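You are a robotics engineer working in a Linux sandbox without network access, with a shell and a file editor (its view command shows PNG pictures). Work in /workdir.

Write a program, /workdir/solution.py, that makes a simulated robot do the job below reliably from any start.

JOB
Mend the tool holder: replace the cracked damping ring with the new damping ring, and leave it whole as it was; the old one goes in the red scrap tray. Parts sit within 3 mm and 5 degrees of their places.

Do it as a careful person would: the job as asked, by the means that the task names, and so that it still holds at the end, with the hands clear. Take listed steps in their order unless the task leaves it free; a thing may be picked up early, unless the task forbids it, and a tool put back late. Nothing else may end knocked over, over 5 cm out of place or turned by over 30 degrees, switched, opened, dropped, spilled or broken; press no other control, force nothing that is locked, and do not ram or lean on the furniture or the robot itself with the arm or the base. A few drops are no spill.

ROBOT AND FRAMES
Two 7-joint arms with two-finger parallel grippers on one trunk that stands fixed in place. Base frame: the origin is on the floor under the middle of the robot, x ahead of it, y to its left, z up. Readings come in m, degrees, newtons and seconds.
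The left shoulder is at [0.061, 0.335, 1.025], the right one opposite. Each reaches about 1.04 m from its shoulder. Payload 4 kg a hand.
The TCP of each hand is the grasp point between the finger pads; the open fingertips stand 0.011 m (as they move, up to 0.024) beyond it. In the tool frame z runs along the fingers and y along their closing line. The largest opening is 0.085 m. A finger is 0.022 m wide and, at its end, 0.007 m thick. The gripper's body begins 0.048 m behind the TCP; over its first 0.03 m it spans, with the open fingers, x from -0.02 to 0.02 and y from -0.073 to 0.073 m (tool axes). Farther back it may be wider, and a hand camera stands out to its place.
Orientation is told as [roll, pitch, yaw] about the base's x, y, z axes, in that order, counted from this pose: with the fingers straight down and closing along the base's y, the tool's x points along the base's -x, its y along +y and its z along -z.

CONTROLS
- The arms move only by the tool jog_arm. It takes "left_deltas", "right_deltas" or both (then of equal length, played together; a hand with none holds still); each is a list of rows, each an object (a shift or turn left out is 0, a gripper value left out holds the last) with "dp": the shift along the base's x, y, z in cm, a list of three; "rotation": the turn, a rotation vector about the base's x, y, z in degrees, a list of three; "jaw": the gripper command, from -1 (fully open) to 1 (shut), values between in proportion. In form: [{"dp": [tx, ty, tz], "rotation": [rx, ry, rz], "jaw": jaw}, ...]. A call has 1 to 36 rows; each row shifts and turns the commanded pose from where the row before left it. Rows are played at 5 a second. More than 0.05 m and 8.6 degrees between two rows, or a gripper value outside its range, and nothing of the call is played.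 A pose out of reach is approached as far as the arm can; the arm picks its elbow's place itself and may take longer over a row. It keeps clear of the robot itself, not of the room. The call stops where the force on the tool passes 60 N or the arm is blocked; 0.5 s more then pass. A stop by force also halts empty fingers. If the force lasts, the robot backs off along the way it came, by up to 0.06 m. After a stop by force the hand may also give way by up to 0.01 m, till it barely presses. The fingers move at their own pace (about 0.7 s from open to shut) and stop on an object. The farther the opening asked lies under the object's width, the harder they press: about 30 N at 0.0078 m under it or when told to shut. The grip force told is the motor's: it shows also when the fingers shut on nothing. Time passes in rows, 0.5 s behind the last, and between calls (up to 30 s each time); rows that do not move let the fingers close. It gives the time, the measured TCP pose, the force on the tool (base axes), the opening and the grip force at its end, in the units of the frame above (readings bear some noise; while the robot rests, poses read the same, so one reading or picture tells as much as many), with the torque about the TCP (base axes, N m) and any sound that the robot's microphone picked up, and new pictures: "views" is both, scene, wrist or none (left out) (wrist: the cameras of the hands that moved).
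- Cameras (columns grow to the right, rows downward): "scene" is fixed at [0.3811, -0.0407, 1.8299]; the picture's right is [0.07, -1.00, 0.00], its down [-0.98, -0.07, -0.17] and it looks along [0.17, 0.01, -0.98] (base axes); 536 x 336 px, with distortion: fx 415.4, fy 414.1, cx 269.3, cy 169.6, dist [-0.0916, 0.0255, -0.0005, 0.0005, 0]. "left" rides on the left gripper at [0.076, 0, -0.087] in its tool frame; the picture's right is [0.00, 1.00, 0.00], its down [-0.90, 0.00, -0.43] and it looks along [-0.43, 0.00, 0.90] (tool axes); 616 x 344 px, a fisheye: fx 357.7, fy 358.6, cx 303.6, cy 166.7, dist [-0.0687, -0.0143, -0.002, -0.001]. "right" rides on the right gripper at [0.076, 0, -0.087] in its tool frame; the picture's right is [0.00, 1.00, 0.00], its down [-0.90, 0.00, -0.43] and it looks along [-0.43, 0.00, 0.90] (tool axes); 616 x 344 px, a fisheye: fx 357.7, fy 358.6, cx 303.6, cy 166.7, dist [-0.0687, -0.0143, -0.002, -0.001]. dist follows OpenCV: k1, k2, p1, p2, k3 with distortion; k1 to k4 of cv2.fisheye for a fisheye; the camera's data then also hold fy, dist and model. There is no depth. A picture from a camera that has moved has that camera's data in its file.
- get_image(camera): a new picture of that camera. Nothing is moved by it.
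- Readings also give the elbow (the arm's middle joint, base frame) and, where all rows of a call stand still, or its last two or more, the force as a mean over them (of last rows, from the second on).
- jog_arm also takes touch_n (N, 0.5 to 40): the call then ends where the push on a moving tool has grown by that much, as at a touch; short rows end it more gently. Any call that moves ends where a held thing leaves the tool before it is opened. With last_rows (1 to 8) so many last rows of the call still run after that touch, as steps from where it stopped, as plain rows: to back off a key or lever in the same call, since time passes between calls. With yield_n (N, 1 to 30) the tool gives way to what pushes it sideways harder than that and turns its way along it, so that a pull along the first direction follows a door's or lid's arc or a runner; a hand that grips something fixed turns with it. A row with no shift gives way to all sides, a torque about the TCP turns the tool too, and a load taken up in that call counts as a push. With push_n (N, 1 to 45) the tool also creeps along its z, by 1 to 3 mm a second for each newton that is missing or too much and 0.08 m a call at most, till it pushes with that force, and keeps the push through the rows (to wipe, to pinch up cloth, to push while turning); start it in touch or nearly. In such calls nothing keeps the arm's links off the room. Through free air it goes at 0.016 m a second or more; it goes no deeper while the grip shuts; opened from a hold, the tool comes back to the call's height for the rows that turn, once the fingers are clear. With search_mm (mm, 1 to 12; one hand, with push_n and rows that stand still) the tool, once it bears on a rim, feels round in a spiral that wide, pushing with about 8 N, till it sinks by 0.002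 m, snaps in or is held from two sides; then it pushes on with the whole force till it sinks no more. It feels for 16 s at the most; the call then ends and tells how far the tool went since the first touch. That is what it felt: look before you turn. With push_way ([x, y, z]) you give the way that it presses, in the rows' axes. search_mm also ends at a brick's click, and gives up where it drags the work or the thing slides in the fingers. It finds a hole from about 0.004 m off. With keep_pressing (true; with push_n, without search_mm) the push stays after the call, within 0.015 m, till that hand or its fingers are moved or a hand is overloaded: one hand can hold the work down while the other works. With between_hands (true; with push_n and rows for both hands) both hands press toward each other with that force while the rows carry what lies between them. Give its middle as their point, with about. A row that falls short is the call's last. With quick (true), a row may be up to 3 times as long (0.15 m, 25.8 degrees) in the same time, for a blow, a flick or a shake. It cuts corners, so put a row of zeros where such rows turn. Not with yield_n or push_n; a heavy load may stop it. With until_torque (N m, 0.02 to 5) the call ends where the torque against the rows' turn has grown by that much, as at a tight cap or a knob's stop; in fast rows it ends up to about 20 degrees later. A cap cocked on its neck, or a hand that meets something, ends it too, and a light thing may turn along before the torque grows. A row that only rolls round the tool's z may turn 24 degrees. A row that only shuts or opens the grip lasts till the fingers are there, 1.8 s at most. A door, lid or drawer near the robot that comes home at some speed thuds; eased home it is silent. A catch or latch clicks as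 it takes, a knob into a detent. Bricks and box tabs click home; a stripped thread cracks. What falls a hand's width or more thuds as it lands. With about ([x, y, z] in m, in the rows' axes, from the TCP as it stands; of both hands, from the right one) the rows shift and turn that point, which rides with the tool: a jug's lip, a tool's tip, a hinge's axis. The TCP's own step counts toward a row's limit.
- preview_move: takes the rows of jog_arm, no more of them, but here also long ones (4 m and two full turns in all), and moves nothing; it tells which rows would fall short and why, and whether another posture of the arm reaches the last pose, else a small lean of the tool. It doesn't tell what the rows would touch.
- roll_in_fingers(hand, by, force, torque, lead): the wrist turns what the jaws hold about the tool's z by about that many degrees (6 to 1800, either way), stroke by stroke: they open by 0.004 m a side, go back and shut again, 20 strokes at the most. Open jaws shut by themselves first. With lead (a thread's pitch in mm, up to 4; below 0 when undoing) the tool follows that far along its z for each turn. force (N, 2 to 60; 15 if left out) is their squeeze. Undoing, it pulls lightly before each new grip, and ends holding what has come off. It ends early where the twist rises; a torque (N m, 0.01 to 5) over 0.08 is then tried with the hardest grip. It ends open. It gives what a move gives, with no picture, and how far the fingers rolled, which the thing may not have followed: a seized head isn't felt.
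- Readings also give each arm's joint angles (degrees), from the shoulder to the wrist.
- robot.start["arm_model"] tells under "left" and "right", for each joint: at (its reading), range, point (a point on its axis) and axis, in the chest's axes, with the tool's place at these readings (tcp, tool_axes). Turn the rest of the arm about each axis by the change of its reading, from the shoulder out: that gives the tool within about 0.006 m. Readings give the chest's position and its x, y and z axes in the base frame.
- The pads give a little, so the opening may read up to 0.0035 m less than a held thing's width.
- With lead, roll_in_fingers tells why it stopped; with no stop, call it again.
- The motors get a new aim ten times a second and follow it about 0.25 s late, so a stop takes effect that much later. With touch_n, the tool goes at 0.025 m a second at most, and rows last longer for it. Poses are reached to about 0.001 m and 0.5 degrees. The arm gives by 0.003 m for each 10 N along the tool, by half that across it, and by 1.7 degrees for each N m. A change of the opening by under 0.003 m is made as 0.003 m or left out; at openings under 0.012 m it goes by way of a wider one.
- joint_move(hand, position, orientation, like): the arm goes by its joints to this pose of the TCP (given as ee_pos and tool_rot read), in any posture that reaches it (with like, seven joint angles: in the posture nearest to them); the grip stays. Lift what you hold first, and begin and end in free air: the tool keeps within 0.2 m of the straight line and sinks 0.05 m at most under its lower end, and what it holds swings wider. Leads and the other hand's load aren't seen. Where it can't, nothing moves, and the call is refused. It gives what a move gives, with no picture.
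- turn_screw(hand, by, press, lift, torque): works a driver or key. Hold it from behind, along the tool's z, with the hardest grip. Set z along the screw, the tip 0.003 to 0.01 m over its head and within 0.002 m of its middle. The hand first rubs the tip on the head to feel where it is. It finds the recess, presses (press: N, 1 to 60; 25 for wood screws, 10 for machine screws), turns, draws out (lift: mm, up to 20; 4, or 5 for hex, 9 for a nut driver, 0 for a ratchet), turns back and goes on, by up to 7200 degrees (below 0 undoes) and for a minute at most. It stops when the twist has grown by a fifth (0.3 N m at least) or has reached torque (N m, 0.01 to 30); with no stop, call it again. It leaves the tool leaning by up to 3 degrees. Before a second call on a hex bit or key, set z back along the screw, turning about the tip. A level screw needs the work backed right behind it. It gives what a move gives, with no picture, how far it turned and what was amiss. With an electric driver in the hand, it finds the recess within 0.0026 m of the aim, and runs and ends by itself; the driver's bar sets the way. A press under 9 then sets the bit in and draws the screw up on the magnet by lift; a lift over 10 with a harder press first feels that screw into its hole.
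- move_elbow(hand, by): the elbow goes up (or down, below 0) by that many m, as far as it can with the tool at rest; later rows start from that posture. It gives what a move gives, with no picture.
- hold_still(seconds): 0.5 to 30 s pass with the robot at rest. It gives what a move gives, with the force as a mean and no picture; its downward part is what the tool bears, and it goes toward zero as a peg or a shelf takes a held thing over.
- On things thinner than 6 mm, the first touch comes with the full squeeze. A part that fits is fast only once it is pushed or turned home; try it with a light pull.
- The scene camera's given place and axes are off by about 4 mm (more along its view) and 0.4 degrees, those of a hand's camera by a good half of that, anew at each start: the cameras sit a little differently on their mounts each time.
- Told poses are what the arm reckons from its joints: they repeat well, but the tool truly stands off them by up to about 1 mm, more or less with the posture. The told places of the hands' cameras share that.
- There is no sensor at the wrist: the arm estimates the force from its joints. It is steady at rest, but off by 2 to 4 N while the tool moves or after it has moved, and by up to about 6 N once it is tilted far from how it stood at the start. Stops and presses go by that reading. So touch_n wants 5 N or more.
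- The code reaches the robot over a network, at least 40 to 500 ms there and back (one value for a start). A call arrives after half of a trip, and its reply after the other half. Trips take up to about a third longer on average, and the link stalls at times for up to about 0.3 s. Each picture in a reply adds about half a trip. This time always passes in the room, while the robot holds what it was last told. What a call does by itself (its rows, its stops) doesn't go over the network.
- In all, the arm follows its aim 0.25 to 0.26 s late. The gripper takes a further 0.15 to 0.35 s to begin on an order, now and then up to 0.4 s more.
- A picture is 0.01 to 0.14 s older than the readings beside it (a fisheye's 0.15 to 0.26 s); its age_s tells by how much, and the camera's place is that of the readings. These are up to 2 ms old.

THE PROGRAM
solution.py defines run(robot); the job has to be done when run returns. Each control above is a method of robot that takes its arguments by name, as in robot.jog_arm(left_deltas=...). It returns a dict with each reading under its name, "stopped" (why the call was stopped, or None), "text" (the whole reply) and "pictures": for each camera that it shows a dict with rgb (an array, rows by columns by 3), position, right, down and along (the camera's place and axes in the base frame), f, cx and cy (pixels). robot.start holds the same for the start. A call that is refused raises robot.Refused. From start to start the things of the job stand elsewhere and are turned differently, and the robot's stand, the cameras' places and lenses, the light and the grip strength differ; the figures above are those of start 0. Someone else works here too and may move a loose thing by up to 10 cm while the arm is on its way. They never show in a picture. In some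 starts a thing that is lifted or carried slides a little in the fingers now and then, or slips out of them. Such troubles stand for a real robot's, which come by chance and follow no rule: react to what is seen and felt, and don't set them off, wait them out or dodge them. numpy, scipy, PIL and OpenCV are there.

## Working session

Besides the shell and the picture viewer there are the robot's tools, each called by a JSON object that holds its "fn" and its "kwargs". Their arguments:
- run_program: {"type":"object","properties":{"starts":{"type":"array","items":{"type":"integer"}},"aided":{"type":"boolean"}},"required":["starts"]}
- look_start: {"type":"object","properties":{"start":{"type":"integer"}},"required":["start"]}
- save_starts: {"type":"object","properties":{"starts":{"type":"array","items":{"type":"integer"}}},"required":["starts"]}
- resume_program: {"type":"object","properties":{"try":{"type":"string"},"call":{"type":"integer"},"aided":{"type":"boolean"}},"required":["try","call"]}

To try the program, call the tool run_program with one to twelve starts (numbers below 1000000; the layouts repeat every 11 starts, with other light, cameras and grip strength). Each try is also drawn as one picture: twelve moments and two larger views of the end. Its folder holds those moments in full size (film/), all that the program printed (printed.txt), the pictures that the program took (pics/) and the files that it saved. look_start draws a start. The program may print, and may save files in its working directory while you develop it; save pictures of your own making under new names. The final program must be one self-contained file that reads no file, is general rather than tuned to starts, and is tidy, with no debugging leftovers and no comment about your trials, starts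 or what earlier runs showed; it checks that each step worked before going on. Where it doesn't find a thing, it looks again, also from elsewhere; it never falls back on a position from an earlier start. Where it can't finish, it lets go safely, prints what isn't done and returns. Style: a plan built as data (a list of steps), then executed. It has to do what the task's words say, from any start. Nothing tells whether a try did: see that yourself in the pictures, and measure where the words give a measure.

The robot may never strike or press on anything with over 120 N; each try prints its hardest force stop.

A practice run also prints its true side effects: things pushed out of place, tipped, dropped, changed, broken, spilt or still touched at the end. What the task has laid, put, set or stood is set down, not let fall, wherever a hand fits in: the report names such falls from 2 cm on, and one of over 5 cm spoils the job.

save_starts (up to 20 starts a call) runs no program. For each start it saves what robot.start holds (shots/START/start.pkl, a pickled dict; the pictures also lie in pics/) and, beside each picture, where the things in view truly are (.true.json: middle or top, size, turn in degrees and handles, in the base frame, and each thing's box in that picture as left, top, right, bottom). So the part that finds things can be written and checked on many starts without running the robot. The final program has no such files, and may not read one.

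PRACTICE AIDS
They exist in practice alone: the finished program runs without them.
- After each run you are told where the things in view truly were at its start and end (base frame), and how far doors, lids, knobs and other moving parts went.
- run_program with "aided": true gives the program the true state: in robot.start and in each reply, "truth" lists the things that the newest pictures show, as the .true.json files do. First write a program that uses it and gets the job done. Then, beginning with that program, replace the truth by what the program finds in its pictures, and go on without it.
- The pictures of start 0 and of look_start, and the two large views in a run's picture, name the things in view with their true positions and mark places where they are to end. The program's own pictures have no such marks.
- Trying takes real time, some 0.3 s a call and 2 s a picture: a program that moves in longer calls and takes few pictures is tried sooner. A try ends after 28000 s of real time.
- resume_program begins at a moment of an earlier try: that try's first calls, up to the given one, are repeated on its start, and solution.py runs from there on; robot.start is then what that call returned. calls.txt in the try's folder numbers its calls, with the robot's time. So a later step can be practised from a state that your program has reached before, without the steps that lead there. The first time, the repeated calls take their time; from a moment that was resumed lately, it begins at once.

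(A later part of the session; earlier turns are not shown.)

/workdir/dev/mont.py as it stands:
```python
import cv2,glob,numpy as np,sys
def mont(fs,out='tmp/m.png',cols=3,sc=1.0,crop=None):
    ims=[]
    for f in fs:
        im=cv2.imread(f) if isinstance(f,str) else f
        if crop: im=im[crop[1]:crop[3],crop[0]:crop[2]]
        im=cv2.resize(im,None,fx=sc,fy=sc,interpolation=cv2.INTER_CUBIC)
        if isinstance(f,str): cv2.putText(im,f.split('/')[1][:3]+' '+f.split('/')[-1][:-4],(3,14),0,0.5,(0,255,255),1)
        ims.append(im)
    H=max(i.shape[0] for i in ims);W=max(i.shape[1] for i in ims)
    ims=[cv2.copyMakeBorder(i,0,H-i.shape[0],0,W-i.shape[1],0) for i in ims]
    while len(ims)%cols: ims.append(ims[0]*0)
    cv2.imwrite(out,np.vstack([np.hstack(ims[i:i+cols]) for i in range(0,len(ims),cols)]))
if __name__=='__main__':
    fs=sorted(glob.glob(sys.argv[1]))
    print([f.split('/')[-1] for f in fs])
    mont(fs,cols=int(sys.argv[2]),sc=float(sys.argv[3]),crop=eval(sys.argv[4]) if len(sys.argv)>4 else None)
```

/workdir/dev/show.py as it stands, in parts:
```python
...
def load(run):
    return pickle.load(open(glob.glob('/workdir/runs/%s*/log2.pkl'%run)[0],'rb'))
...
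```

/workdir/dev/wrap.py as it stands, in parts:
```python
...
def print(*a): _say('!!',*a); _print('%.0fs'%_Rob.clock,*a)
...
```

{"fn": "run_program", "kwargs": {"starts": [2,3,1,13,14,15,16,17], "aided": true}}

```text
start 2: the program ran to its end; ended at 506 s after 269 calls; force stops 15, the hardest at 67 N; side effects: none; picture: runs/026_start2/film.png
truly, at the start (base frame, m): new damping ring middle [0.545, -0.438, 0.857], turned -149.0 degrees; locking sleeve middle [0.431, -0.445, 0.936], turned -135.0 degrees; dust cap middle [0.431, -0.445, 0.964], turned -135.0 degrees; cracked damping ring middle [0.431, -0.445, 0.912], turned -135.0 degrees; scrap tray top [0.484, -0.307, 0.854], turned -135.0 degrees; face gear middle [0.279, -0.647, 0.857], turned -135.0 degrees; press ram middle [0.509, -0.82, 1.042], slid to 0.0 (shut 0.0, open 0.032); red scrap tray middle [0.484, -0.307, 0.861], turned -135.0 degrees; ball bearing started in its seat middle [0.336, -0.76, 0.872], slid to 0.0 (shut 0.0, open 0.006); motor end shield middle [0.336, -0.76, 0.86], turned -135.0 degrees; press lever middle [0.522, -0.903, 1.176], turned to -0.0 degrees (shut 0.0, open 140.0)
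truly, at the end (base frame, m): new damping ring middle [0.545, -0.438, 0.857], turned -149.0 degrees; locking sleeve middle [0.386, -0.562, 0.868], turned -136.0 degrees; dust cap middle [0.503, -0.55, 0.86], turned 148.0 degrees; cracked damping ring middle [0.431, -0.445, 0.941], turned -138.0 degrees; scrap tray top [0.484, -0.307, 0.854], turned -135.0 degrees; red scrap tray middle [0.484, -0.307, 0.861], turned -135.0 degrees; face gear middle [0.279, -0.647, 0.857], turned -135.0 degrees; ball bearing started in its seat middle [0.336, -0.76, 0.872], slid to 0.0 (shut 0.0, open 0.006); motor end shield middle [0.336, -0.76, 0.86], turned -135.0 degrees; press ram middle [0.509, -0.82, 1.042], slid to 0.0 (shut 0.0, open 0.032); scorched armature middle [0.085, -0.721, 0.871], turned -135.0 degrees
truly, parts that move: press ram slides from 0 (shut) to 32 (open) mm: 0 at the start, 0 to 0 on the way, 0 at the end; ball bearing started in its seat slides from 0 (shut) to 6 (open) mm: 0 at the start, 0 to 0 on the way, 0 at the end; press lever turns from 0 (shut) to 140 (open) degrees: -0 at the start, -0 to -0 on the way, -0 at the end; fuse test key slides from 0 (shut) to 2 (open) mm: -0 at the start, -0 to -0 on the way, -0 at the end; armature tester switch turns from -9 (shut) to 9 (open) degrees: -9 at the start, -9 to -9 on the way, -9 at the end
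81s   the dust cap slipped out; trying again
133s   the dust cap slipped out; trying again
209s   the dust cap slipped out; trying again
306s   the dust cap has moved; trying again
318s   the dust cap has moved; trying again
331s   the dust cap has moved; trying again
445s   the hand met something; trying again
448s   the hand met something; trying again
451s   the hand met something; trying again
454s   the hand met something; trying again
458s   the hand met something; trying again
461s   the hand met something; trying again
464s   the hand met something; trying again
468s   the hand met something; trying again
472s   the hand met something; trying again
476s   the hand met something; trying again
480s   the hand met something; trying again
484s   the hand met something; trying again
488s   the hand met something; trying again
492s   the hand met something; trying again
492s Stopped: the cracked ring isn't in its place after 14 tries. Not done: put the cracked ring in the scrap tray; fit the new ring; fit the locking sleeve; fit the dust cap; press the dust cap home; see that the cracked ring is still in the tray.
498s   the hand met something
503s   the cracked ring slipped out

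start 3: the program ran to its end; ended at 790 s after 430 calls; force stops 0; side effects: none; picture: runs/026_start3/film.png
truly, at the start (base frame, m): new damping ring middle [0.562, 0.015, 0.857], turned 50.0 degrees; locking sleeve middle [0.62, 0.14, 0.936], turned -90.0 degrees; dust cap middle [0.62, 0.14, 0.964], turned -90.0 degrees; scrap tray top [0.56, 0.275, 0.854], turned -90.0 degrees; red scrap tray middle [0.56, 0.275, 0.861], turned -90.0 degrees; face gear middle [0.655, -0.11, 0.857], turned -90.0 degrees; grease brush middle [0.495, -0.32, 0.858], turned -90.0 degrees; scorched armature middle [0.57, -0.3, 0.871], turned -90.0 degrees; new armature middle [0.645, -0.3, 0.871], turned -90.0 degrees
truly, at the end (base frame, m): new damping ring middle [0.62, 0.14, 0.912], turned 51.0 degrees; locking sleeve middle [0.62, 0.14, 0.936], turned -90.0 degrees; dust cap middle [0.62, 0.14, 0.964], turned 154.0 degrees; cracked damping ring middle [0.558, 0.271, 0.861], turned -92.0 degrees; scrap tray top [0.56, 0.275, 0.854], turned -90.0 degrees; red scrap tray middle [0.56, 0.275, 0.861], turned -90.0 degrees
truly, parts that move: ball bearing started in its seat slides from 0 (shut) to 6 (open) mm: 0 at the start, 0 to 0 on the way, 0 at the end; press ram slides from 0 (shut) to 32 (open) mm: 0 at the start, 0 to 0 on the way, 0 at the end; crank gear in the case turns from 0 (shut) to 360 (open) degrees: -0 at the start, -0 to -0 on the way, -0 at the end; hammer armature turns from 0 (shut) to 360 (open) degrees: -0 at the start, -0 to -0 on the way, -0 at the end
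85s   the dust cap slipped out; trying again
137s   the dust cap slipped out; trying again
191s   the dust cap slipped out; trying again
787s The holder is mended and the cracked ring is in the scrap tray.

start 1: the program ran to its end; ended at 379 s after 230 calls; force stops 0; side effects: none; picture: runs/026_start1/film.png
truly, at the start (base frame, m): new damping ring middle [0.607, 0.001, 0.857], turned -71.0 degrees; locking sleeve middle [0.52, -0.01, 0.936], turned -90.0 degrees; dust cap middle [0.52, -0.01, 0.964], turned -90.0 degrees; cracked damping ring middle [0.52, -0.01, 0.912], turned -90.0 degrees; scrap tray top [0.46, 0.125, 0.854], turned -90.0 degrees; red scrap tray middle [0.46, 0.125, 0.861], turned -90.0 degrees; face gear middle [0.555, -0.26, 0.857], turned -90.0 degrees; scorched armature middle [0.47, -0.45, 0.871], turned -90.0 degrees
truly, at the end (base frame, m): new damping ring middle [0.52, -0.01, 0.912], turned -57.0 degrees; locking sleeve middle [0.52, -0.01, 0.936], turned -88.0 degrees; dust cap middle [0.52, -0.01, 0.964], turned -138.0 degrees; cracked damping ring middle [0.459, 0.122, 0.861], turned -88.0 degrees; scrap tray top [0.46, 0.125, 0.854], turned -90.0 degrees; red scrap tray middle [0.46, 0.125, 0.861], turned -90.0 degrees; face gear middle [0.555, -0.26, 0.857], turned -90.0 degrees
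truly, parts that move: ball bearing started in its seat slides from 0 (shut) to 6 (open) mm: 0 at the start, 0 to 0 on the way, 0 at the end; press ram slides from 0 (shut) to 32 (open) mm: 0 at the start, 0 to 0 on the way, 0 at the end; press lever turns from 0 (shut) to 140 (open) degrees: -0 at the start, -0 to -0 on the way, -0 at the end; fuse test key slides from 0 (shut) to 2 (open) mm: -0 at the start, -0 to -0 on the way, -0 at the end; armature tester switch turns from -9 (shut) to 9 (open) degrees: -9 at the start, -9 to -9 on the way, -9 at the end
82s   the dust cap slipped out; trying again
128s   the locking sleeve slipped out; trying again
377s The holder is mended and the cracked ring is in the scrap tray.

start 13: the program ran to its end; ended at 428 s after 227 calls; force stops 0; side effects: none; picture: runs/026_start13/film.png
truly, at the start (base frame, m): new damping ring middle [0.545, -0.438, 0.857], turned -149.0 degrees; locking sleeve middle [0.431, -0.445, 0.936], turned -135.0 degrees; dust cap middle [0.431, -0.445, 0.964], turned -135.0 degrees; cracked damping ring middle [0.431, -0.445, 0.912], turned -135.0 degrees; scrap tray top [0.484, -0.308, 0.854], turned -135.0 degrees; red scrap tray middle [0.484, -0.308, 0.861], turned -135.0 degrees; face gear middle [0.279, -0.647, 0.857], turned -135.0 degrees
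truly, at the end (base frame, m): new damping ring middle [0.431, -0.446, 0.912], turned -144.0 degrees; locking sleeve middle [0.431, -0.446, 0.936], turned -107.0 degrees; dust cap middle [0.431, -0.445, 0.964], turned -179.0 degrees; cracked damping ring middle [0.481, -0.31, 0.861], turned -141.0 degrees; scrap tray top [0.484, -0.308, 0.854], turned -135.0 degrees; red scrap tray middle [0.484, -0.308, 0.861], turned -135.0 degrees; face gear middle [0.279, -0.647, 0.857], turned -135.0 degrees
truly, parts that move: press ram slides from 0 (shut) to 32 (open) mm: 0 at the start, 0 to 0 on the way, 0 at the end; ball bearing started in its seat slides from 0 (shut) to 6 (open) mm: 0 at the start, 0 to 0 on the way, 0 at the end; press lever turns from 0 (shut) to 140 (open) degrees: -0 at the start, -0 to -0 on the way, -0 at the end; fuse test key slides from 0 (shut) to 2 (open) mm: -0 at the start, -0 to -0 on the way, -0 at the end; armature tester switch turns from -9 (shut) to 9 (open) degrees: -9 at the start, -9 to -9 on the way, -9 at the end; crank gear in the case turns from 0 (shut) to 360 (open) degrees: -0 at the start, -0 to -0 on the way, -0 at the end
83s   the dust cap slipped out; trying again
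134s   the locking sleeve slipped out; trying again
184s   the locking sleeve slipped out; trying again
425s The holder is mended and the cracked ring is in the scrap tray.

start 14: the program ran to its end; ended at 405 s after 246 calls; force stops 0; side effects: none; picture: runs/026_start14/film.png
truly, at the start (base frame, m): new damping ring middle [0.562, 0.015, 0.857], turned 50.0 degrees; locking sleeve middle [0.62, 0.14, 0.936], turned -90.0 degrees; dust cap middle [0.62, 0.14, 0.964], turned -90.0 degrees; cracked damping ring middle [0.62, 0.14, 0.912], turned -90.0 degrees; scrap tray top [0.56, 0.275, 0.854], turned -90.0 degrees; scorched armature middle [0.57, -0.3, 0.871], turned -90.0 degrees; face gear middle [0.655, -0.11, 0.857], turned -90.0 degrees; grease brush middle [0.495, -0.32, 0.858], turned -90.0 degrees; new armature middle [0.645, -0.3, 0.871], turned -90.0 degrees; red scrap tray middle [0.56, 0.275, 0.861], turned -90.0 degrees; ball bearing started in its seat middle [0.775, -0.15, 0.872], slid to 0.0 (shut 0.0, open 0.006); motor end shield middle [0.775, -0.15, 0.86], turned -90.0 degrees
truly, at the end (base frame, m): new damping ring middle [0.62, 0.14, 0.911], turned -162.0 degrees; locking sleeve middle [0.62, 0.14, 0.936], turned -93.0 degrees; dust cap middle [0.62, 0.14, 0.964], turned -156.0 degrees; cracked damping ring middle [0.557, 0.271, 0.861], turned -95.0 degrees; scrap tray top [0.56, 0.275, 0.854], turned -90.0 degrees; red scrap tray middle [0.56, 0.275, 0.861], turned -90.0 degrees
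truly, parts that move: ball bearing started in its seat slides from 0 (shut) to 6 (open) mm: 0 at the start, 0 to 0 on the way, 0 at the end; press ram slides from 0 (shut) to 32 (open) mm: 0 at the start, 0 to 0 on the way, 0 at the end; crank gear in the case turns from 0 (shut) to 360 (open) degrees: -0 at the start, -0 to -0 on the way, -0 at the end
79s   the dust cap slipped out; trying again
133s   the locking sleeve slipped out; trying again
220s   the new ring slipped out; trying again
403s The holder is mended and the cracked ring is in the scrap tray.

start 15: the program ran to its end; ended at 383 s after 254 calls; force stops 0; side effects: none; picture: runs/026_start15/film.png
truly, at the start (base frame, m): new damping ring middle [0.492, -0.173, 0.857], turned -20.0 degrees; locking sleeve middle [0.57, -0.06, 0.936], turned -90.0 degrees; dust cap middle [0.57, -0.06, 0.964], turned -90.0 degrees; cracked damping ring middle [0.57, -0.06, 0.912], turned -90.0 degrees; scrap tray top [0.51, 0.075, 0.854], turned -90.0 degrees; red scrap tray middle [0.51, 0.075, 0.861], turned -90.0 degrees; face gear middle [0.605, -0.31, 0.857], turned -90.0 degrees; scorched armature middle [0.52, -0.5, 0.871], turned -90.0 degrees; grease brush middle [0.445, -0.52, 0.858], turned -90.0 degrees; new armature middle [0.595, -0.5, 0.871], turned -90.0 degrees; ball bearing started in its seat middle [0.725, -0.35, 0.872], slid to 0.0 (shut 0.0, open 0.006); motor end shield middle [0.725, -0.35, 0.86], turned -90.0 degrees
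truly, at the end (base frame, m): new damping ring middle [0.57, -0.06, 0.912], turned -21.0 degrees; locking sleeve middle [0.57, -0.061, 0.936], turned -96.0 degrees; dust cap middle [0.57, -0.06, 0.964], turned -94.0 degrees; cracked damping ring middle [0.507, 0.073, 0.86], turned -93.0 degrees; scrap tray top [0.51, 0.075, 0.854], turned -90.0 degrees; red scrap tray middle [0.51, 0.075, 0.861], turned -90.0 degrees; face gear middle [0.605, -0.31, 0.857], turned -90.0 degrees
truly, parts that move: ball bearing started in its seat slides from 0 (shut) to 6 (open) mm: 0 at the start, 0 to 0 on the way, 0 at the end; press ram slides from 0 (shut) to 32 (open) mm: 0 at the start, 0 to 0 on the way, 0 at the end; press lever turns from 0 (shut) to 140 (open) degrees: -0 at the start, -0 to -0 on the way, -0 at the end; fuse test key slides from 0 (shut) to 2 (open) mm: -0 at the start, -0 to -0 on the way, -0 at the end; armature tester switch turns from -9 (shut) to 9 (open) degrees: -9 at the start, -9 to -9 on the way, -9 at the end
73s   the dust cap slipped out; trying again
148s   the locking sleeve slipped out; trying again
382s The holder is mended and the cracked ring is in the scrap tray.

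start 16: the program ran to its end; ended at 397 s after 240 calls; force stops 0; side effects: none; picture: runs/026_start16/film.png
truly, at the start (base frame, m): new damping ring middle [0.555, -0.215, 0.857], turned -128.0 degrees; locking sleeve middle [0.62, -0.06, 0.936], turned -90.0 degrees; dust cap middle [0.62, -0.06, 0.964], turned -90.0 degrees; cracked damping ring middle [0.62, -0.06, 0.912], turned -90.0 degrees; scrap tray top [0.56, 0.075, 0.854], turned -90.0 degrees; red scrap tray middle [0.56, 0.075, 0.861], turned -90.0 degrees
truly, at the end (base frame, m): new damping ring middle [0.62, -0.061, 0.912], turned -120.0 degrees; locking sleeve middle [0.62, -0.061, 0.936], turned -92.0 degrees; dust cap middle [0.62, -0.06, 0.964], turned -87.0 degrees; cracked damping ring middle [0.564, 0.064, 0.86], turned -86.0 degrees; scrap tray top [0.56, 0.075, 0.854], turned -90.0 degrees; red scrap tray middle [0.56, 0.075, 0.861], turned -90.0 degrees; face gear middle [0.655, -0.31, 0.857], turned -90.0 degrees
truly, parts that move: ball bearing started in its seat slides from 0 (shut) to 6 (open) mm: 0 at the start, 0 to 0 on the way, 0 at the end; press ram slides from 0 (shut) to 32 (open) mm: 0 at the start, 0 to 0 on the way, 0 at the end; press lever turns from 0 (shut) to 140 (open) degrees: -0 at the start, -0 to -0 on the way, -0 at the end; fuse test key slides from 0 (shut) to 2 (open) mm: -0 at the start, -0 to -0 on the way, -0 at the end; armature tester switch turns from -9 (shut) to 9 (open) degrees: -9 at the start, -9 to -9 on the way, -9 at the end
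80s   the dust cap slipped out; trying again
128s   the locking sleeve slipped out; trying again
175s   the cracked ring slipped out; trying again
395s The holder is mended and the cracked ring is in the scrap tray.

start 17: the program ran to its end; ended at 483 s after 268 calls; force stops 0; side effects: none; picture: runs/026_start17/film.png
truly, at the start (base frame, m): new damping ring middle [0.658, 0.04, 0.857], turned 140.0 degrees; locking sleeve middle [0.67, 0.14, 0.936], turned -90.0 degrees; dust cap middle [0.67, 0.14, 0.964], turned -90.0 degrees; cracked damping ring middle [0.67, 0.14, 0.912], turned -90.0 degrees; scrap tray top [0.61, 0.275, 0.854], turned -90.0 degrees; red scrap tray middle [0.61, 0.275, 0.861], turned -90.0 degrees; grease brush middle [0.545, -0.32, 0.858], turned -90.0 degrees; scorched armature middle [0.62, -0.3, 0.871], turned -90.0 degrees; face gear middle [0.705, -0.11, 0.857], turned -90.0 degrees
truly, at the end (base frame, m): new damping ring middle [0.67, 0.14, 0.912], turned -165.0 degrees; locking sleeve middle [0.67, 0.14, 0.936], turned 105.0 degrees; dust cap middle [0.67, 0.14, 0.965], turned -73.0 degrees; cracked damping ring middle [0.608, 0.273, 0.861], turned -93.0 degrees; scrap tray top [0.61, 0.275, 0.854], turned -90.0 degrees; red scrap tray middle [0.61, 0.275, 0.861], turned -90.0 degrees
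truly, parts that move: ball bearing started in its seat slides from 0 (shut) to 6 (open) mm: 0 at the start, 0 to 0 on the way, 0 at the end; press ram slides from 0 (shut) to 32 (open) mm: 0 at the start, 0 to 0 on the way, 0 at the end; crank gear in the case turns from 0 (shut) to 360 (open) degrees: -0 at the start, -0 to -0 on the way, -0 at the end; fuse test key slides from 0 (shut) to 2 (open) mm: -0 at the start, -0 to -0 on the way, -0 at the end
84s   the dust cap slipped out; trying again
152s   the locking sleeve slipped out; trying again
200s   the locking sleeve slipped out; trying again
480s The holder is mended and the cracked ring is in the scrap tray.
```

```bash
cd /workdir && cat > dev/fmt.sh <<'E'
sed 's/  */ /g;s/\[ /[/g;s/\. / /g;s/\.\]/]/g;s/-0 /0 /g;s/ jog//;s/the force on the tool changed by as much/TOUCH/;'"s/{'views': 'wrist'}/V/;s/'touch_n': /t/" | cut -c1-150
E
grep -A32 '== scrap cracked' runs/026_start2/log.txt | head -36 | sh dev/fmt.sh; echo; tail -22 runs/026_start2/log.txt | sh dev/fmt.sh; echo; grep -B12 -A12 '== press_home' runs/026_start17/log.txt | sh dev/fmt.sh
```

```text
== scrap cracked ring
174 423.6 [431.5 -445.8 1007.9] [0 0 163] F [0 -1 0] w 68.8 gf 0.0 
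175 424.9 [431.4 -446 1008.1] [0 0 163] F [0 -1 0] w 68.8 gf 0.1 V 
 REC cracked ring [2.47, 2.43] [431.7 -446.5 908.2] tilt 0 dir 0 ERR [0.7 -0.5 -3.8] ttilt 0
== take cracked ring
176 427.3 [431.4 -446 1008.1] [0 0 163] F [0 -1 0] w 65.6 gf 0.0 
177 428.5 [431.4 -446 1008.1] [0 0 163] F [0 -1 0] w 65.6 gf 0.0 
178 432.9 [432 -446.4 921.5] [0 0 163] F [-2 0 2] w 65.6 gf 0.1 {t9} 
179 435.0 [432.2 -445.9 921.7] [0 0 164] F [1 2 1] w 47.7 gf 42.7 
180 436.6 [432.2 -445.9 921.7] [0 0 164] F [1 3 1] w 47.7 gf 42.9 
181 438.2 [432.2 -445.9 932.5] [0 0 164] F [1 2 -4] w 47.7 gf 42.8 
 T cracked damping ring [0.431, -0.446, 0.922] yaw -136.0 tilt 0
182 440.1 [431.5 -445.2 983.1] [0 0 164] F [-2 2 -1] w 25.0 gf 42.8 the held thing left the tool; the comman 
 T cracked damping ring [0.431, -0.445, 0.941] yaw -138.0 tilt 5
183 441.7 [431.4 -445.2 983.1] [0 0 163] F [-3 -1 -1] w 25.0 gf 43.1 
184 443.2 [431.6 -445.2 983.1] [0 -1 163] F [-1 1 -1] w 25.0 gf 42.6 the force on the tool passed its limit a 
185 444.8 [431.4 -445.1 983.4] [0 -1 163] F [0 -2 -1] w 25.0 gf 42.8 
!! the hand met something; trying again
186 446.3 [431.5 -445.2 983.6] [0 -1 163] F [2 -2 -2] w 25.0 gf 42.5 the force on the tool passed its limit a 
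187 447.9 [431.1 -444.9 984.3] [0 -2 163] F [2 -1 -1] w 25.0 gf 42.6 
!! the hand met something; trying again
188 449.5 [431.2 -444.9 984.4] [0 -2 163] F [3 0 -3] w 25.0 gf 42.9 the force on the tool passed its limit a 
189 451.1 [431 -444.9 984.8] [0 -2 163] F [2 -3 -2] w 25.0 gf 42.9 
!! the hand met something; trying again
190 452.7 [431.3 -445.1 984.8] [0 -3 163] F [4 0 -3] w 25.0 gf 42.6 the force on the tool passed its limit a 
191 454.3 [431.1 -445 985.1] [0 -3 163] F [3 -2 -1] w 25.0 gf 43.6 
!! the hand met something; trying again
192 455.9 [431.3 -445 985.2] [0 -3 163] F [4 -2 -3] w 25.0 gf 43.2 the force on the tool passed its limit a 
193 457.5 [431.2 -444.8 985.5] [0 -4 163] F [4 -3 -3] w 25.0 gf 42.7 
!! the hand met something; trying again
194 458.7 [431.4 -444.8 985.7] [0 -4 163] F [16 -3 -56] w 25.0 gf 43.4 
195 459.8 [431.3 -444.8 985.8] [0 -4 163] F [5 -2 -5] w 25.0 gf 43.5 the force on the tool passed its limit a 
196 461.4 [430.9 -444.9 986.1] [0 -4 163] F [4 -4 -4] w 25.0 gf 42.7 

!! the hand met something; trying again
214 485.5 [431.4 -444.7 989.1] [1 -9 162] F [12 -5 -51] w 25.0 gf 42.8 
215 486.6 [431.3 -444.7 989.2] [1 -9 162] F [3 -4 -4] w 25.0 gf 42.4 the force on the tool passed its limit a 
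216 488.3 [431.3 -444.6 989.4] [1 -9 162] F [3 -4 -4] w 25.0 gf 42.9 
!! the hand met something; trying again
217 489.5 [431.4 -444.7 989.5] [1 -10 162] F [11 -5 -50] w 25.0 gf 43.1 
218 490.6 [431.1 -444.6 989.4] [1 -10 162] F [1 -4 -5] w 25.0 gf 42.6 the force on the tool passed its limit a 
219 492.2 [431.1 -444.5 989.6] [1 -10 162] F [2 -1 -5] w 25.0 gf 43.2 
!! the hand met something; trying again
!! Stopped: the cracked ring isn't in its place after 14 tries Not done: put the cracked ring in the scrap tray; fit the new ring; fit the locking sle
220 493.5 [431 -444.5 989.8] [1 -10 162] F [1 -3 -3] w 25.0 gf 42.6 V 
 HELD cracked ring [] [-0.4 0.8 13.5] lean 0 [428.1 -444.7 976.6] tilt 10 dir -10 ERR [-2.9 0.3 35.6] ttilt 5
221 495.5 [431.2 -444.4 989.9] [1 -11 162] F [13 -3 -49] w 25.0 gf 42.5 
222 496.7 [431.5 -444.4 990 ] [1 -11 162] F [2 -3 -4] w 25.0 gf 42.5 the force on the tool passed its limit a 
223 498.3 [431.5 -444.3 990.1] [2 -11 162] F [4 -2 -6] w 25.0 gf 42.8 
!! the hand met something
224 499.5 [431.5 -444.2 990.2] [2 -11 162] F [3 -2 -5] w 25.0 gf 42.7 V 
 HELD cracked ring [] [-0.4 0.8 13.5] lean 0 [428.4 -444.5 977.1] tilt 11 dir -8 ERR [-2.6 0.5 36.1] ttilt 5
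225 501.7 [430.2 -443.5 1014.2] [1 -11 162] F [-1 1 -0] w 0.0 gf 34.8 the held thing left the tool; the comman 
226 503.3 [430.1 -443.5 1014 ] [1 -11 162] F [0 0 -0] w 0.0 gf 34.3 
!! the cracked ring slipped out
227 505.6 [353.1 -421.4 1070.4] [0 0 164] F [0 0 -1] w 0.0 gf 34.6 

198 442.8 [664.9 140.5 996 ] [0 9 162] F [0 0 -0] w 41.6 gf 21.5 
 T dust cap [0.67, 0.139, 0.98] yaw -73.0 tilt 1
199 444.7 [665 141 982.4] [0 9 162] F [1 2 0] w 41.6 gf 21.6 {t7} 
 T dust cap [0.67, 0.139, 0.967] yaw -73.0 tilt 1
200 446.0 [664.8 140.8 982.4] [0 9 162] F [0 1 0] w 58.0 gf 0.0 
 T dust cap [0.67, 0.14, 0.965] yaw -73.0 tilt 0
201 447.4 [664.4 140.7 1011.3] [0 9 162] F [-1 -1 -2] w 58.0 gf 0.0 
202 448.9 [664.3 140.9 1011 ] [0 9 162] F [-1 -1 -1] w 74.8 gf 0.1 
203 450.7 [670.3 139.5 1011.6] [0 0 161] F [-1 0 -1] w 74.8 gf 0.0 
204 451.9 [669.3 139.1 1008.2] [0 0 161] F [0 1 -0] w 74.8 gf 0.0 
205 453.0 [669.3 139.1 1008.4] [0 0 161] F [0 1 0] w 74.8 gf 0.0 V 
 REC dust cap [1.55, 1.5] [669.5 139.6 965 ] tilt 0 dir 0 ERR [-0.5 -0.4 0 ] ttilt 0
== press_home dust cap
206 455.2 [669.3 140.3 1011.8] [0 0 161] F [0 1 -1] w 74.8 gf 0.1 
207 457.0 [669.3 140.3 1011.5] [0 0 161] F [0 1 -1] w 20.0 gf 0.0 
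208 458.8 [669.4 140 1002.4] [0 0 161] F [0 0 -0] w 20.0 gf 0.1 {t6} 
209 461.5 [669.6 139.8 999.2] [0 0 161] F [-3 1 20] w 20.0 gf 0.8 {'push_n': 20} snap 
210 464.3 [669.6 139.8 999.2] [0 0 161] F [-3 1 20] w 20.0 gf 0.6 {'push_n': 20} 
211 465.4 [669.4 139.8 999.3] [0 0 161] F [0 0 2] w 20.0 gf 0.0 
== fit dust cap
212 466.4 [669.3 140 1008.1] [0 0 161] F [0 0 -2] w 20.0 gf 0.1 
213 468.2 [669.4 140 1007.9] [0 0 161] F [0 0 -2] w 75.6 gf 0.2 
214 469.9 [669.6 139.6 1007.8] [0 0 162] F [-1 0 -1] w 75.6 gf 0.0 
215 471.1 [669.1 139.3 1009.5] [0 0 162] F [0 1 0] w 75.6 gf 0.1 
216 472.3 [669.1 139.3 1009.3] [0 0 162] F [0 1 -0] w 75.6 gf 0.1 V 
```

```bash
cd /workdir && for f in runs/02[4-6]_*/log.txt; do echo "$f: $(grep -A9 '== take cracked' $f | grep jog | sed -n '3,8p' | sed 's/  */ /g;s/\[ /[/g' | awk '{printf "z%s F[%s %s %s] w%s | ", $6,$11,$12,$13,$15}' | tr -d '[]')"; done | cut -c6-230
```

```text
024_start10/log.txt: z923.1 F-1. 0. -0. w67.9 | z923. FF -1. -0. ww | z923. FF -1. -0. ww | z935.2 F-1. -2. -2. w47.5 | z1012.1 F-1. 0. -1. w28.3 | 
024_start2/log.txt: z922.5 F0. 0. 1. w65.3 | z923. FF 0. -0. ww | z923. FF -0. -0. ww | z934.3 F1. 3. -2. w47.7 | z1012.1 F-1. 2. -0. w27.2 | 
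024_start4/log.txt: z923.5 F1. 2. -0. w65.2 | z924.3 F2. 1. -1. w47.6 | z924.3 F2. 1. -1. w47.6 | z936.1 F3. 1. -0. w47.6 | z1012.7 F-0. 1. -2. w30.0 | 
024_start9/log.txt: z923.2 F-0. 0. 2. w68.0 | z923.7 F-0. -2. 1. w48.1 | z923.7 F-0. -2. 1. w48.1 | z934.4 F0. -3. -4. w48.1 | z1013.5 F1. -0. -1. w29.2 | 
025_start1/log.txt: z923.8 F1. -0. 1. w65.5 | z924.9 F0. 0. 2. w47.3 | z924.9 F0. 0. 2. w47.3 | z936.5 F1. -1. -1. w47.3 | z1012.1 F1. -2. -0. w29.9 | 
025_start2/log.txt: 
025_start3/log.txt: 
025_start6/log.txt: z922.4 F-2. -1. 0. w66.4 | z923.3 F-1. -1. 0. w47.6 | z923.3 F-2. -1. 0. w47.6 | z934.6 F-1. 1. -0. w47.6 | z1011.6 F-2. -2. -0. w29.6 | 
025_start8/log.txt: z925.7 F0. -0. -0. w68.0 | z925.8 F0. -0. -1. w47.7 | z925.8 F0. -0. -1. w47.7 | z937.9 F1. -0. -2. w47.7 | z1012.3 F0. -0. -1. w29.6 | 
025_start9/log.txt: z924.5 F1. -1. 1. w68.0 | z925.1 F0. -2. 1. w48.1 | z925.1 F1. -1. 1. w48.1 | z936.6 F0. -2. -3. w48.1 | z1012.3 F-1. -1. -1. w27.9 | 
026_start1/log.txt: z923.6 F1. -1. 0. w65.5 | z924. FF 0. -1. ww | z924. FF 0. -1. ww | z935.6 F1. -2. -1. w47.3 | z1012.1 F1. -1. 1. w29.9 | 
026_start13/log.txt: z923.2 F1. 0. 0. w65.9 | z923.5 F2. 0. 0. w47.7 | z923.5 F2. 0. 1. w47.7 | z935.5 F1. 0. -0. w47.7 | z1012.3 F1. -0. 0. w31.9 | 
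026_start14/log.txt: z922.5 F-0. 1. 0. w66.0 | z922.6 F-0. 1. 0. w47.6 | z922.6 F-0. 1. 0. w47.6 | z934.4 F-0. -0. -1. w47.6 | z1012.2 F1. 0. 0. w29.7 | 
026_start15/log.txt: z925. FF 1. -1. ww | z925.1 F1. -2. 0. w47.6 | z925.1 F1. -2. 0. w47.6 | z937.3 F2. -1. -1. w47.6 | z1011.3 F-1. -2. 0. w28.6 | 
026_start16/log.txt: z923.6 F-1. 1. 0. w65.9 | z923.9 F-1. 1. -0. w48.0 | z923.9 F-1. 1. -0. w48.0 | z936.7 F-0. -0. -2. w48.0 | z1012.3 F0. 0. -1. w28.5 | z1008.8 F-0. 1. -0. w65.9 | 
026_start17/log.txt: z921.7 F0. -1. 1. w65.6 | z922.3 F-0. -0. 2. w47.6 | z922.3 F-0. -0. 2. w47.6 | z934.1 F0. 1. -2. w47.6 | z1012.1 F0. 1. -0. w30.8 | 
026_start2/log.txt: z921.5 F-2. -0. 2. w65.6 | z921.7 F1. 2. 1. w47.7 | z921.7 F1. 3. 1. w47.7 | z932.5 F1. 2. -4. w47.7 | z983.1 F-2. 2. -1. w25.0 | 
026_start3/log.txt: z921.9 F2. 1. -2. w68.0 | z922.8 F2. 1. -2. w47.9 | z922.8 F2. 1. -2. w47.9 | z934.3 F2. -2. -3. w47.9 | z1012.2 F3. -1. -2. w27.9 | 
```

```bash
cd /workdir && python3 - <<'E'
import sys,glob,re; sys.path.insert(0,'dev')
from show import *
for d in sorted(glob.glob('runs/02[4-6]_*')):
    run=d.split('/')[1]
    L=pickle.load(open(d+'/log2.pkl','rb')); T=L[-1]['T']
    txt=open(d+'/log.txt').read()
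    hs=re.findall(r"\s([\d.]+) ?\] \[[^\]]*\] F \[[^\]]*\] w [\d.]+ gf [\d.]+ \{'push_n': 20\}",txt)
    if len(hs)<3: continue
    print(run,hs[1],hs[-1],[(k[:3],T[k]['centre'][2],T[k]['tilt']) for k in ('new ring','locking sleeve','dust cap')])
print(T['dust cap'])
E
```

```text
024_start10 997.9 997.5 [('new', 0.912, 0), ('loc', 0.936, 0), ('dus', 0.964, 0)]
024_start2 998. 998.2 [('new', 0.912, 0), ('loc', 0.936, 0), ('dus', 0.964, 0)]
024_start4 998.1 998.1 [('new', 0.912, 0), ('loc', 0.936, 0), ('dus', 0.964, 0)]
024_start9 998.2 998.6 [('new', 0.912, 0), ('loc', 0.936, 0), ('dus', 0.964, 0)]
025_start1 998.1 999.1 [('new', 0.912, 0), ('loc', 0.936, 0), ('dus', 0.965, 0)]
025_start6 997.4 997.4 [('new', 0.912, 0), ('loc', 0.936, 0), ('dus', 0.964, 0)]
025_start8 998.3 998.2 [('new', 0.912, 0), ('loc', 0.936, 0), ('dus', 0.964, 0)]
025_start9 998.2 998.5 [('new', 0.912, 0), ('loc', 0.936, 0), ('dus', 0.964, 0)]
026_start1 998. 998.1 [('new', 0.912, 0), ('loc', 0.936, 0), ('dus', 0.964, 0)]
026_start13 998.1 998.1 [('new', 0.912, 0), ('loc', 0.936, 0), ('dus', 0.964, 0)]
026_start14 998. 998.1 [('new', 0.911, 180), ('loc', 0.936, 0), ('dus', 0.964, 0)]
026_start15 998. 997.9 [('new', 0.912, 0), ('loc', 0.936, 0), ('dus', 0.964, 0)]
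026_start16 998.8 998.7 [('new', 0.912, 0), ('loc', 0.936, 0), ('dus', 0.964, 0)]
026_start17 997.9 999.2 [('new', 0.912, 0), ('loc', 0.936, 0), ('dus', 0.965, 0)]
026_start3 998.3 998.4 [('new', 0.912, 0), ('loc', 0.936, 0), ('dus', 0.964, 0)]
{'name': 'dust cap', 'centre': [0.62, 0.14, 0.964], 'size': [0.042, 0.042, 0.02], 'yaw': 154.0, 'tilt': 0, 'foot_top_z': [0.954, 0.974]}
```

```bash
cd /workdir && grep -n "43[5-9]\.\|44[01]\." runs/026_start2/calls.txt | cut -c1-160 | head; cat > solution.py <<'E'
import numpy as np
def run(robot):
    for i in range(12):
        r=robot.jog_arm(right_deltas=[{"dp":[0,0,0.3]}]*2,views="wrist")
        t=[t for t in r['truth'] if t['name'].startswith('cracked')]
        print(np.round(np.array(r['right_ee_pos'])*1000,1),np.round(r['right_ft_force']),r['right_torque'],r['right_gripper_width'],t and (t[0]['centre'],t[0]['tilt']),r['stopped'])
        if r['stopped'] or r['right_gripper_width']<0.035: break
    print(r['text'][:600])
E
```

```text
220:220 435.0 s jog_arm
221:221 436.6 s jog_arm
222:222 438.2 s jog_arm
223:223 440.1 s jog_arm
224:224 441.7 s jog_arm
```

{"fn": "resume_program", "kwargs": {"try": "026_start2", "call": 222, "aided": true}}

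```text
start 2: the program ran to its end; ended at 457 s after 12 calls; force stops 0; side effects: holder ring worn is still touched; picture: runs/027_start2/film.png
truly, at the start (base frame, m): new damping ring middle [0.545, -0.438, 0.857], turned -149.0 degrees; locking sleeve middle [0.431, -0.445, 0.936], turned -135.0 degrees; dust cap middle [0.431, -0.445, 0.964], turned -135.0 degrees; cracked damping ring middle [0.431, -0.445, 0.912], turned -135.0 degrees; scrap tray top [0.484, -0.307, 0.854], turned -135.0 degrees; face gear middle [0.279, -0.647, 0.857], turned -135.0 degrees; press ram middle [0.509, -0.82, 1.042], slid to 0.0 (shut 0.0, open 0.032); red scrap tray middle [0.484, -0.307, 0.861], turned -135.0 degrees; ball bearing started in its seat middle [0.336, -0.76, 0.872], slid to 0.0 (shut 0.0, open 0.006); motor end shield middle [0.336, -0.76, 0.86], turned -135.0 degrees; press lever middle [0.522, -0.903, 1.176], turned to -0.0 degrees (shut 0.0, open 140.0)
truly, at the end (base frame, m): new damping ring middle [0.545, -0.438, 0.857], turned -149.0 degrees; locking sleeve middle [0.386, -0.562, 0.868], turned -136.0 degrees; dust cap middle [0.503, -0.55, 0.86], turned 148.0 degrees; cracked damping ring middle [0.431, -0.447, 0.991], turned -139.0 degrees; scrap tray top [0.484, -0.307, 0.854], turned -135.0 degrees; red scrap tray middle [0.484, -0.307, 0.861], turned -135.0 degrees; face gear middle [0.279, -0.647, 0.857], turned -135.0 degrees; ball bearing started in its seat middle [0.336, -0.76, 0.872], slid to 0.0 (shut 0.0, open 0.006); motor end shield middle [0.336, -0.76, 0.86], turned -135.0 degrees; press ram middle [0.509, -0.82, 1.042], slid to 0.0 (shut 0.0, open 0.032)
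truly, parts that move: press ram slides from 0 (shut) to 32 (open) mm: 0 at the start, 0 to 0 on the way, 0 at the end; ball bearing started in its seat slides from 0 (shut) to 6 (open) mm: 0 at the start, 0 to 0 on the way, 0 at the end; press lever turns from 0 (shut) to 140 (open) degrees: -0 at the start, -0 to -0 on the way, -0 at the end; fuse test key slides from 0 (shut) to 2 (open) mm: -0 at the start, -0 to -0 on the way, -0 at the end; armature tester switch turns from -9 (shut) to 9 (open) degrees: -9 at the start, -9 to -9 on the way, -9 at the end
[ 432.  -445.8  938.8] [ 0.  3. -4.] [-0.2, -0.09, -0.09] 0.0477 ([0.431, -0.446, 0.929], 0) None
[ 432.2 -446.   944.6] [ 2.  4. -3.] [0.0, 0.06, 0.04] 0.0477 ([0.431, -0.446, 0.934], 0) None
[ 431.6 -445.8  951.7] [ 0.  3. -2.] [-0.08, -0.1, 0.01] 0.0477 ([0.431, -0.446, 0.939], 0) None
[ 431.5 -445.6  956.7] [ 0.  3. -4.] [-0.11, -0.06, -0.09] 0.0477 ([0.431, -0.446, 0.944], 0) None
[ 431.6 -445.7  962.5] [ 0.  3. -4.] [-0.2, -0.2, -0.07] 0.0477 ([0.431, -0.446, 0.95], 0) None
[ 431.6 -445.6  969.2] [ 0.  3. -4.] [-0.08, -0.1, -0.06] 0.0477 ([0.431, -0.446, 0.957], 0) None
[ 431.7 -446.5  976.1] [-1. -1. -1.] [0.0, -0.03, 0.05] 0.0477 ([0.431, -0.447, 0.964], 0) None
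[ 431.5 -445.3  981.8] [ 1.  2. -2.] [-0.17, 0.14, -0.02] 0.0381 ([0.431, -0.445, 0.968], 1) None
[ 431.5 -445.3  982.1] [  3.   2. -13.] [-0.2, 0.11, -0.02] 0.0384 ([0.431, -0.445, 0.969], 1) None
[ 431.4 -445.1  983.6] [  4.   1. -22.] [-0.11, -0.01, -0.04] 0.0378 ([0.431, -0.445, 0.97], 1) None
[ 431.2 -445.   986.8] [  4.   1. -26.] [-0.12, 0.03, 0.02] 0.0378 ([0.43, -0.445, 0.973], 2) None
[ 432.  -446.6 1006.1] [-1. -0. -1.] [-0.14, 0.06, -0.12] 0.0272 ([0.431, -0.447, 0.991], 1) None
clock: 456.3
left_ee_pos: [0.2998, 0.5498, 1.2196]
left_tool_rot: [-0.1, 0.1, -138.2]
left_ft_force: [-0.1, 1.8, 1.5]
left_torque: [-0.32, 0.16, 0.15]
left_gripper_width: 0.0851
left_gripper_force: 0.1
left_joint angles: [-37.4, 2.9, 5.8, 71.6, -0.2, 105.5, 1.3]
left_elbow: [0.0739, 0.3479, 1.445]
right_ee_pos: [0.432, -0.4466, 1.0061]
right_tool_rot: [-0.2, 0.0, 163.7]
right_ft_force: [-0.8, -0.4, -0.7]
right_torque: [-0.14, 0.06, -0.12]
right_gripper_width: 0.0272
right_gripper_force: 38.1
right_joint angles: [-11.7, 13.4, 7.7, 98.8, -2.2, 67.9, 3.6]
right_elbow: [0.1551, -0.3548, 1.4339]
ri
```

```bash
cd /workdir && grep -E 'FAULT|SEARCH|INSPECT|REC|CHANGES|HELD|!!|== |T dust' runs/026_start2/log.txt | sed -n '22,90p' | sh dev/fmt.sh | awk '{ if ($1=="T") {last=$0} else { if (last) print last; last=""; print } }'
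```

```text
 INSPECT dust cap [399.2 -530.2 860.5] tilt 180 dir 0 ERR [1.2 -1.2 0.5] ttilt 180
== take dust cap
 REC dust cap [1.97, 1.91] [399.1 -529.9 860.5] tilt 180 dir 0 ERR [1.1 -0.9 0.5] ttilt 180
!! FAULT dust cap 0 4
 T dust cap [0.399, -0.529, 0.986] yaw 89.0 tilt 180
 HELD dust cap [0.36, 0.14] [-0.1 -0.2 20.2] lean -135 [398.5 -529.5 998.2] tilt 180 dir 157 ERR [-0.5 -0.5 12.2] ttilt 180
 T dust cap [0.287, -0.523, 0.998] yaw 74.0 tilt 90
 HELD dust cap [1.53, 1.5] [3.3 0 16.7] lean -131 [303.8 -527.2 998.5] tilt 86 dir 164 ERR [16.8 -4.2 0.5] ttilt 90
 T dust cap [0.277, -0.521, 0.87] yaw 84.0 tilt 90
!! the dust cap slipped out; trying again
 SEARCH dust cap 1 1.08@303,-626,872/89 0.98@279,-523,872/90 0.91@301,-622,874/90 0.65@293,-623,861/0
 SEARCH dust cap 2 0.50@287,-634,872/90 0.46@298,-643,871/90 0.45@283,-635,871/90 0.42@282,-634,872/90
 INSPECT dust cap None
 SEARCH dust cap 2 0.89@277,-523,869/90 0.89@277,-523,869/90 0.70@278,-523,869/90 0.12@432,-446,969/180
 INSPECT dust cap [277.4 -522.6 868.8] tilt 90 dir 174 ERR [0.4 -1.6 -1.2] ttilt 90
== take dust cap
 REC dust cap [0.72] [278.2 -522.6 871.5] tilt 90 dir 174 ERR [1.2 -1.6 1.5] ttilt 90
 T dust cap [0.278, -0.522, 1.011] yaw 88.0 tilt 90
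 HELD dust cap [0.79, 0.83] [-4.8 0 15.1] lean -77 [277.7 -522.4 1009.3] tilt 92 dir 179 ERR [-0.3 -0.4 -0.7] ttilt 90
 T dust cap [0.388, -0.562, 1.011] yaw 73.0 tilt 88
 HELD dust cap [0.66, 0.61] [-4.8 0 15.1] lean -77 [387.9 -562.1 1009.7] tilt 90 dir 164 ERR [-0.1 -0.1 -1.3] ttilt 88
 T dust cap [0.387, -0.562, 0.871] yaw 73.0 tilt 88
 REC dust cap [0.89] [389.2 -563.8 871.5] tilt 90 dir 164 ERR [2.2 -1.8 1.5] ttilt 90
== take dust cap
 REC dust cap [0.64] None
!! the dust cap has moved; trying again
 REC dust cap [0.87] [389.2 -563.8 871.5] tilt 90 dir 164 ERR [2.2 -1.8 1.5] ttilt 90
== take dust cap
 REC dust cap [0.64] None
!! the dust cap has moved; trying again
 REC dust cap [0.85] [388.9 -563.7 871.5] tilt 90 dir 164 ERR [1.9 -1.7 1.5] ttilt 90
== take dust cap
 REC dust cap [0.63] None
!! the dust cap has moved; trying again
 REC dust cap [0.89] [389.4 -563.8 871.5] tilt 90 dir 164 ERR [2.4 -1.8 1.5] ttilt 90
== take dust cap
 REC dust cap [0.67] [387.8 -563.7 871.5] tilt 90 dir 163 ERR [0.8 -1.7 1.5] ttilt 90
 T dust cap [0.387, -0.563, 1.009] yaw 74.0 tilt 90
 HELD dust cap [0.93, 0.88] [-7.4 0 16.7] lean -61 [387.5 -563.7 1008.1] tilt 91 dir 163 ERR [0.5 0.3 0.1] ttilt 90
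 T dust cap [0.501, -0.55, 1.024] yaw 149.0 tilt 10
 HELD dust cap [1.72, 1.46] [-5.4 0 13.6] lean -59 [503.5 -547.2 1023.5] tilt 9 dir -130 ERR [2.5 2.8 -0.5] ttilt 10
 T dust cap [0.503, -0.55, 0.86] yaw 148.0 tilt 0
 REC dust cap [2.1, 2.08] [504.4 -551.1 860.5] tilt 0 dir 0 ERR [1.4 -1.1 0.5] ttilt 0
== park locking sleeve
 REC locking sleeve [1.91, 1.69] [431.7 -446.5 933.7] tilt 0 dir 0 ERR [0.7 -1.5 -2.3] ttilt 0
== take locking sleeve
 HELD locking sleeve [3.03, 3.03] [0.5 0 14.4] lean 0 [432.3 -446.8 1010.2] tilt 0 dir -68 ERR [1.3 0.2 1.2] ttilt 0
 HELD locking sleeve [2.98, 2.98] [0.1 0 14.6] lean 0 [386.6 -562.2 1005.6] tilt 1 dir 62 ERR [1.6 -0.2 0.6] ttilt 1
 REC locking sleeve [1.27, 1.27] [387.2 -563.4 868 ] tilt 0 dir 0 ERR [1.2 -1.4 0 ] ttilt 0
== scrap cracked ring
 REC cracked ring [2.47, 2.43] [431.7 -446.5 908.2] tilt 0 dir 0 ERR [0.7 -0.5 -3.8] ttilt 0
== take cracked ring
!! the hand met something; trying again
!! the hand met something; trying again
!! the hand met something; trying again
!! the hand met something; trying again
!! the hand met something; trying again
!! the hand met something; trying again
!! the hand met something; trying again
!! the hand met something; trying again
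```

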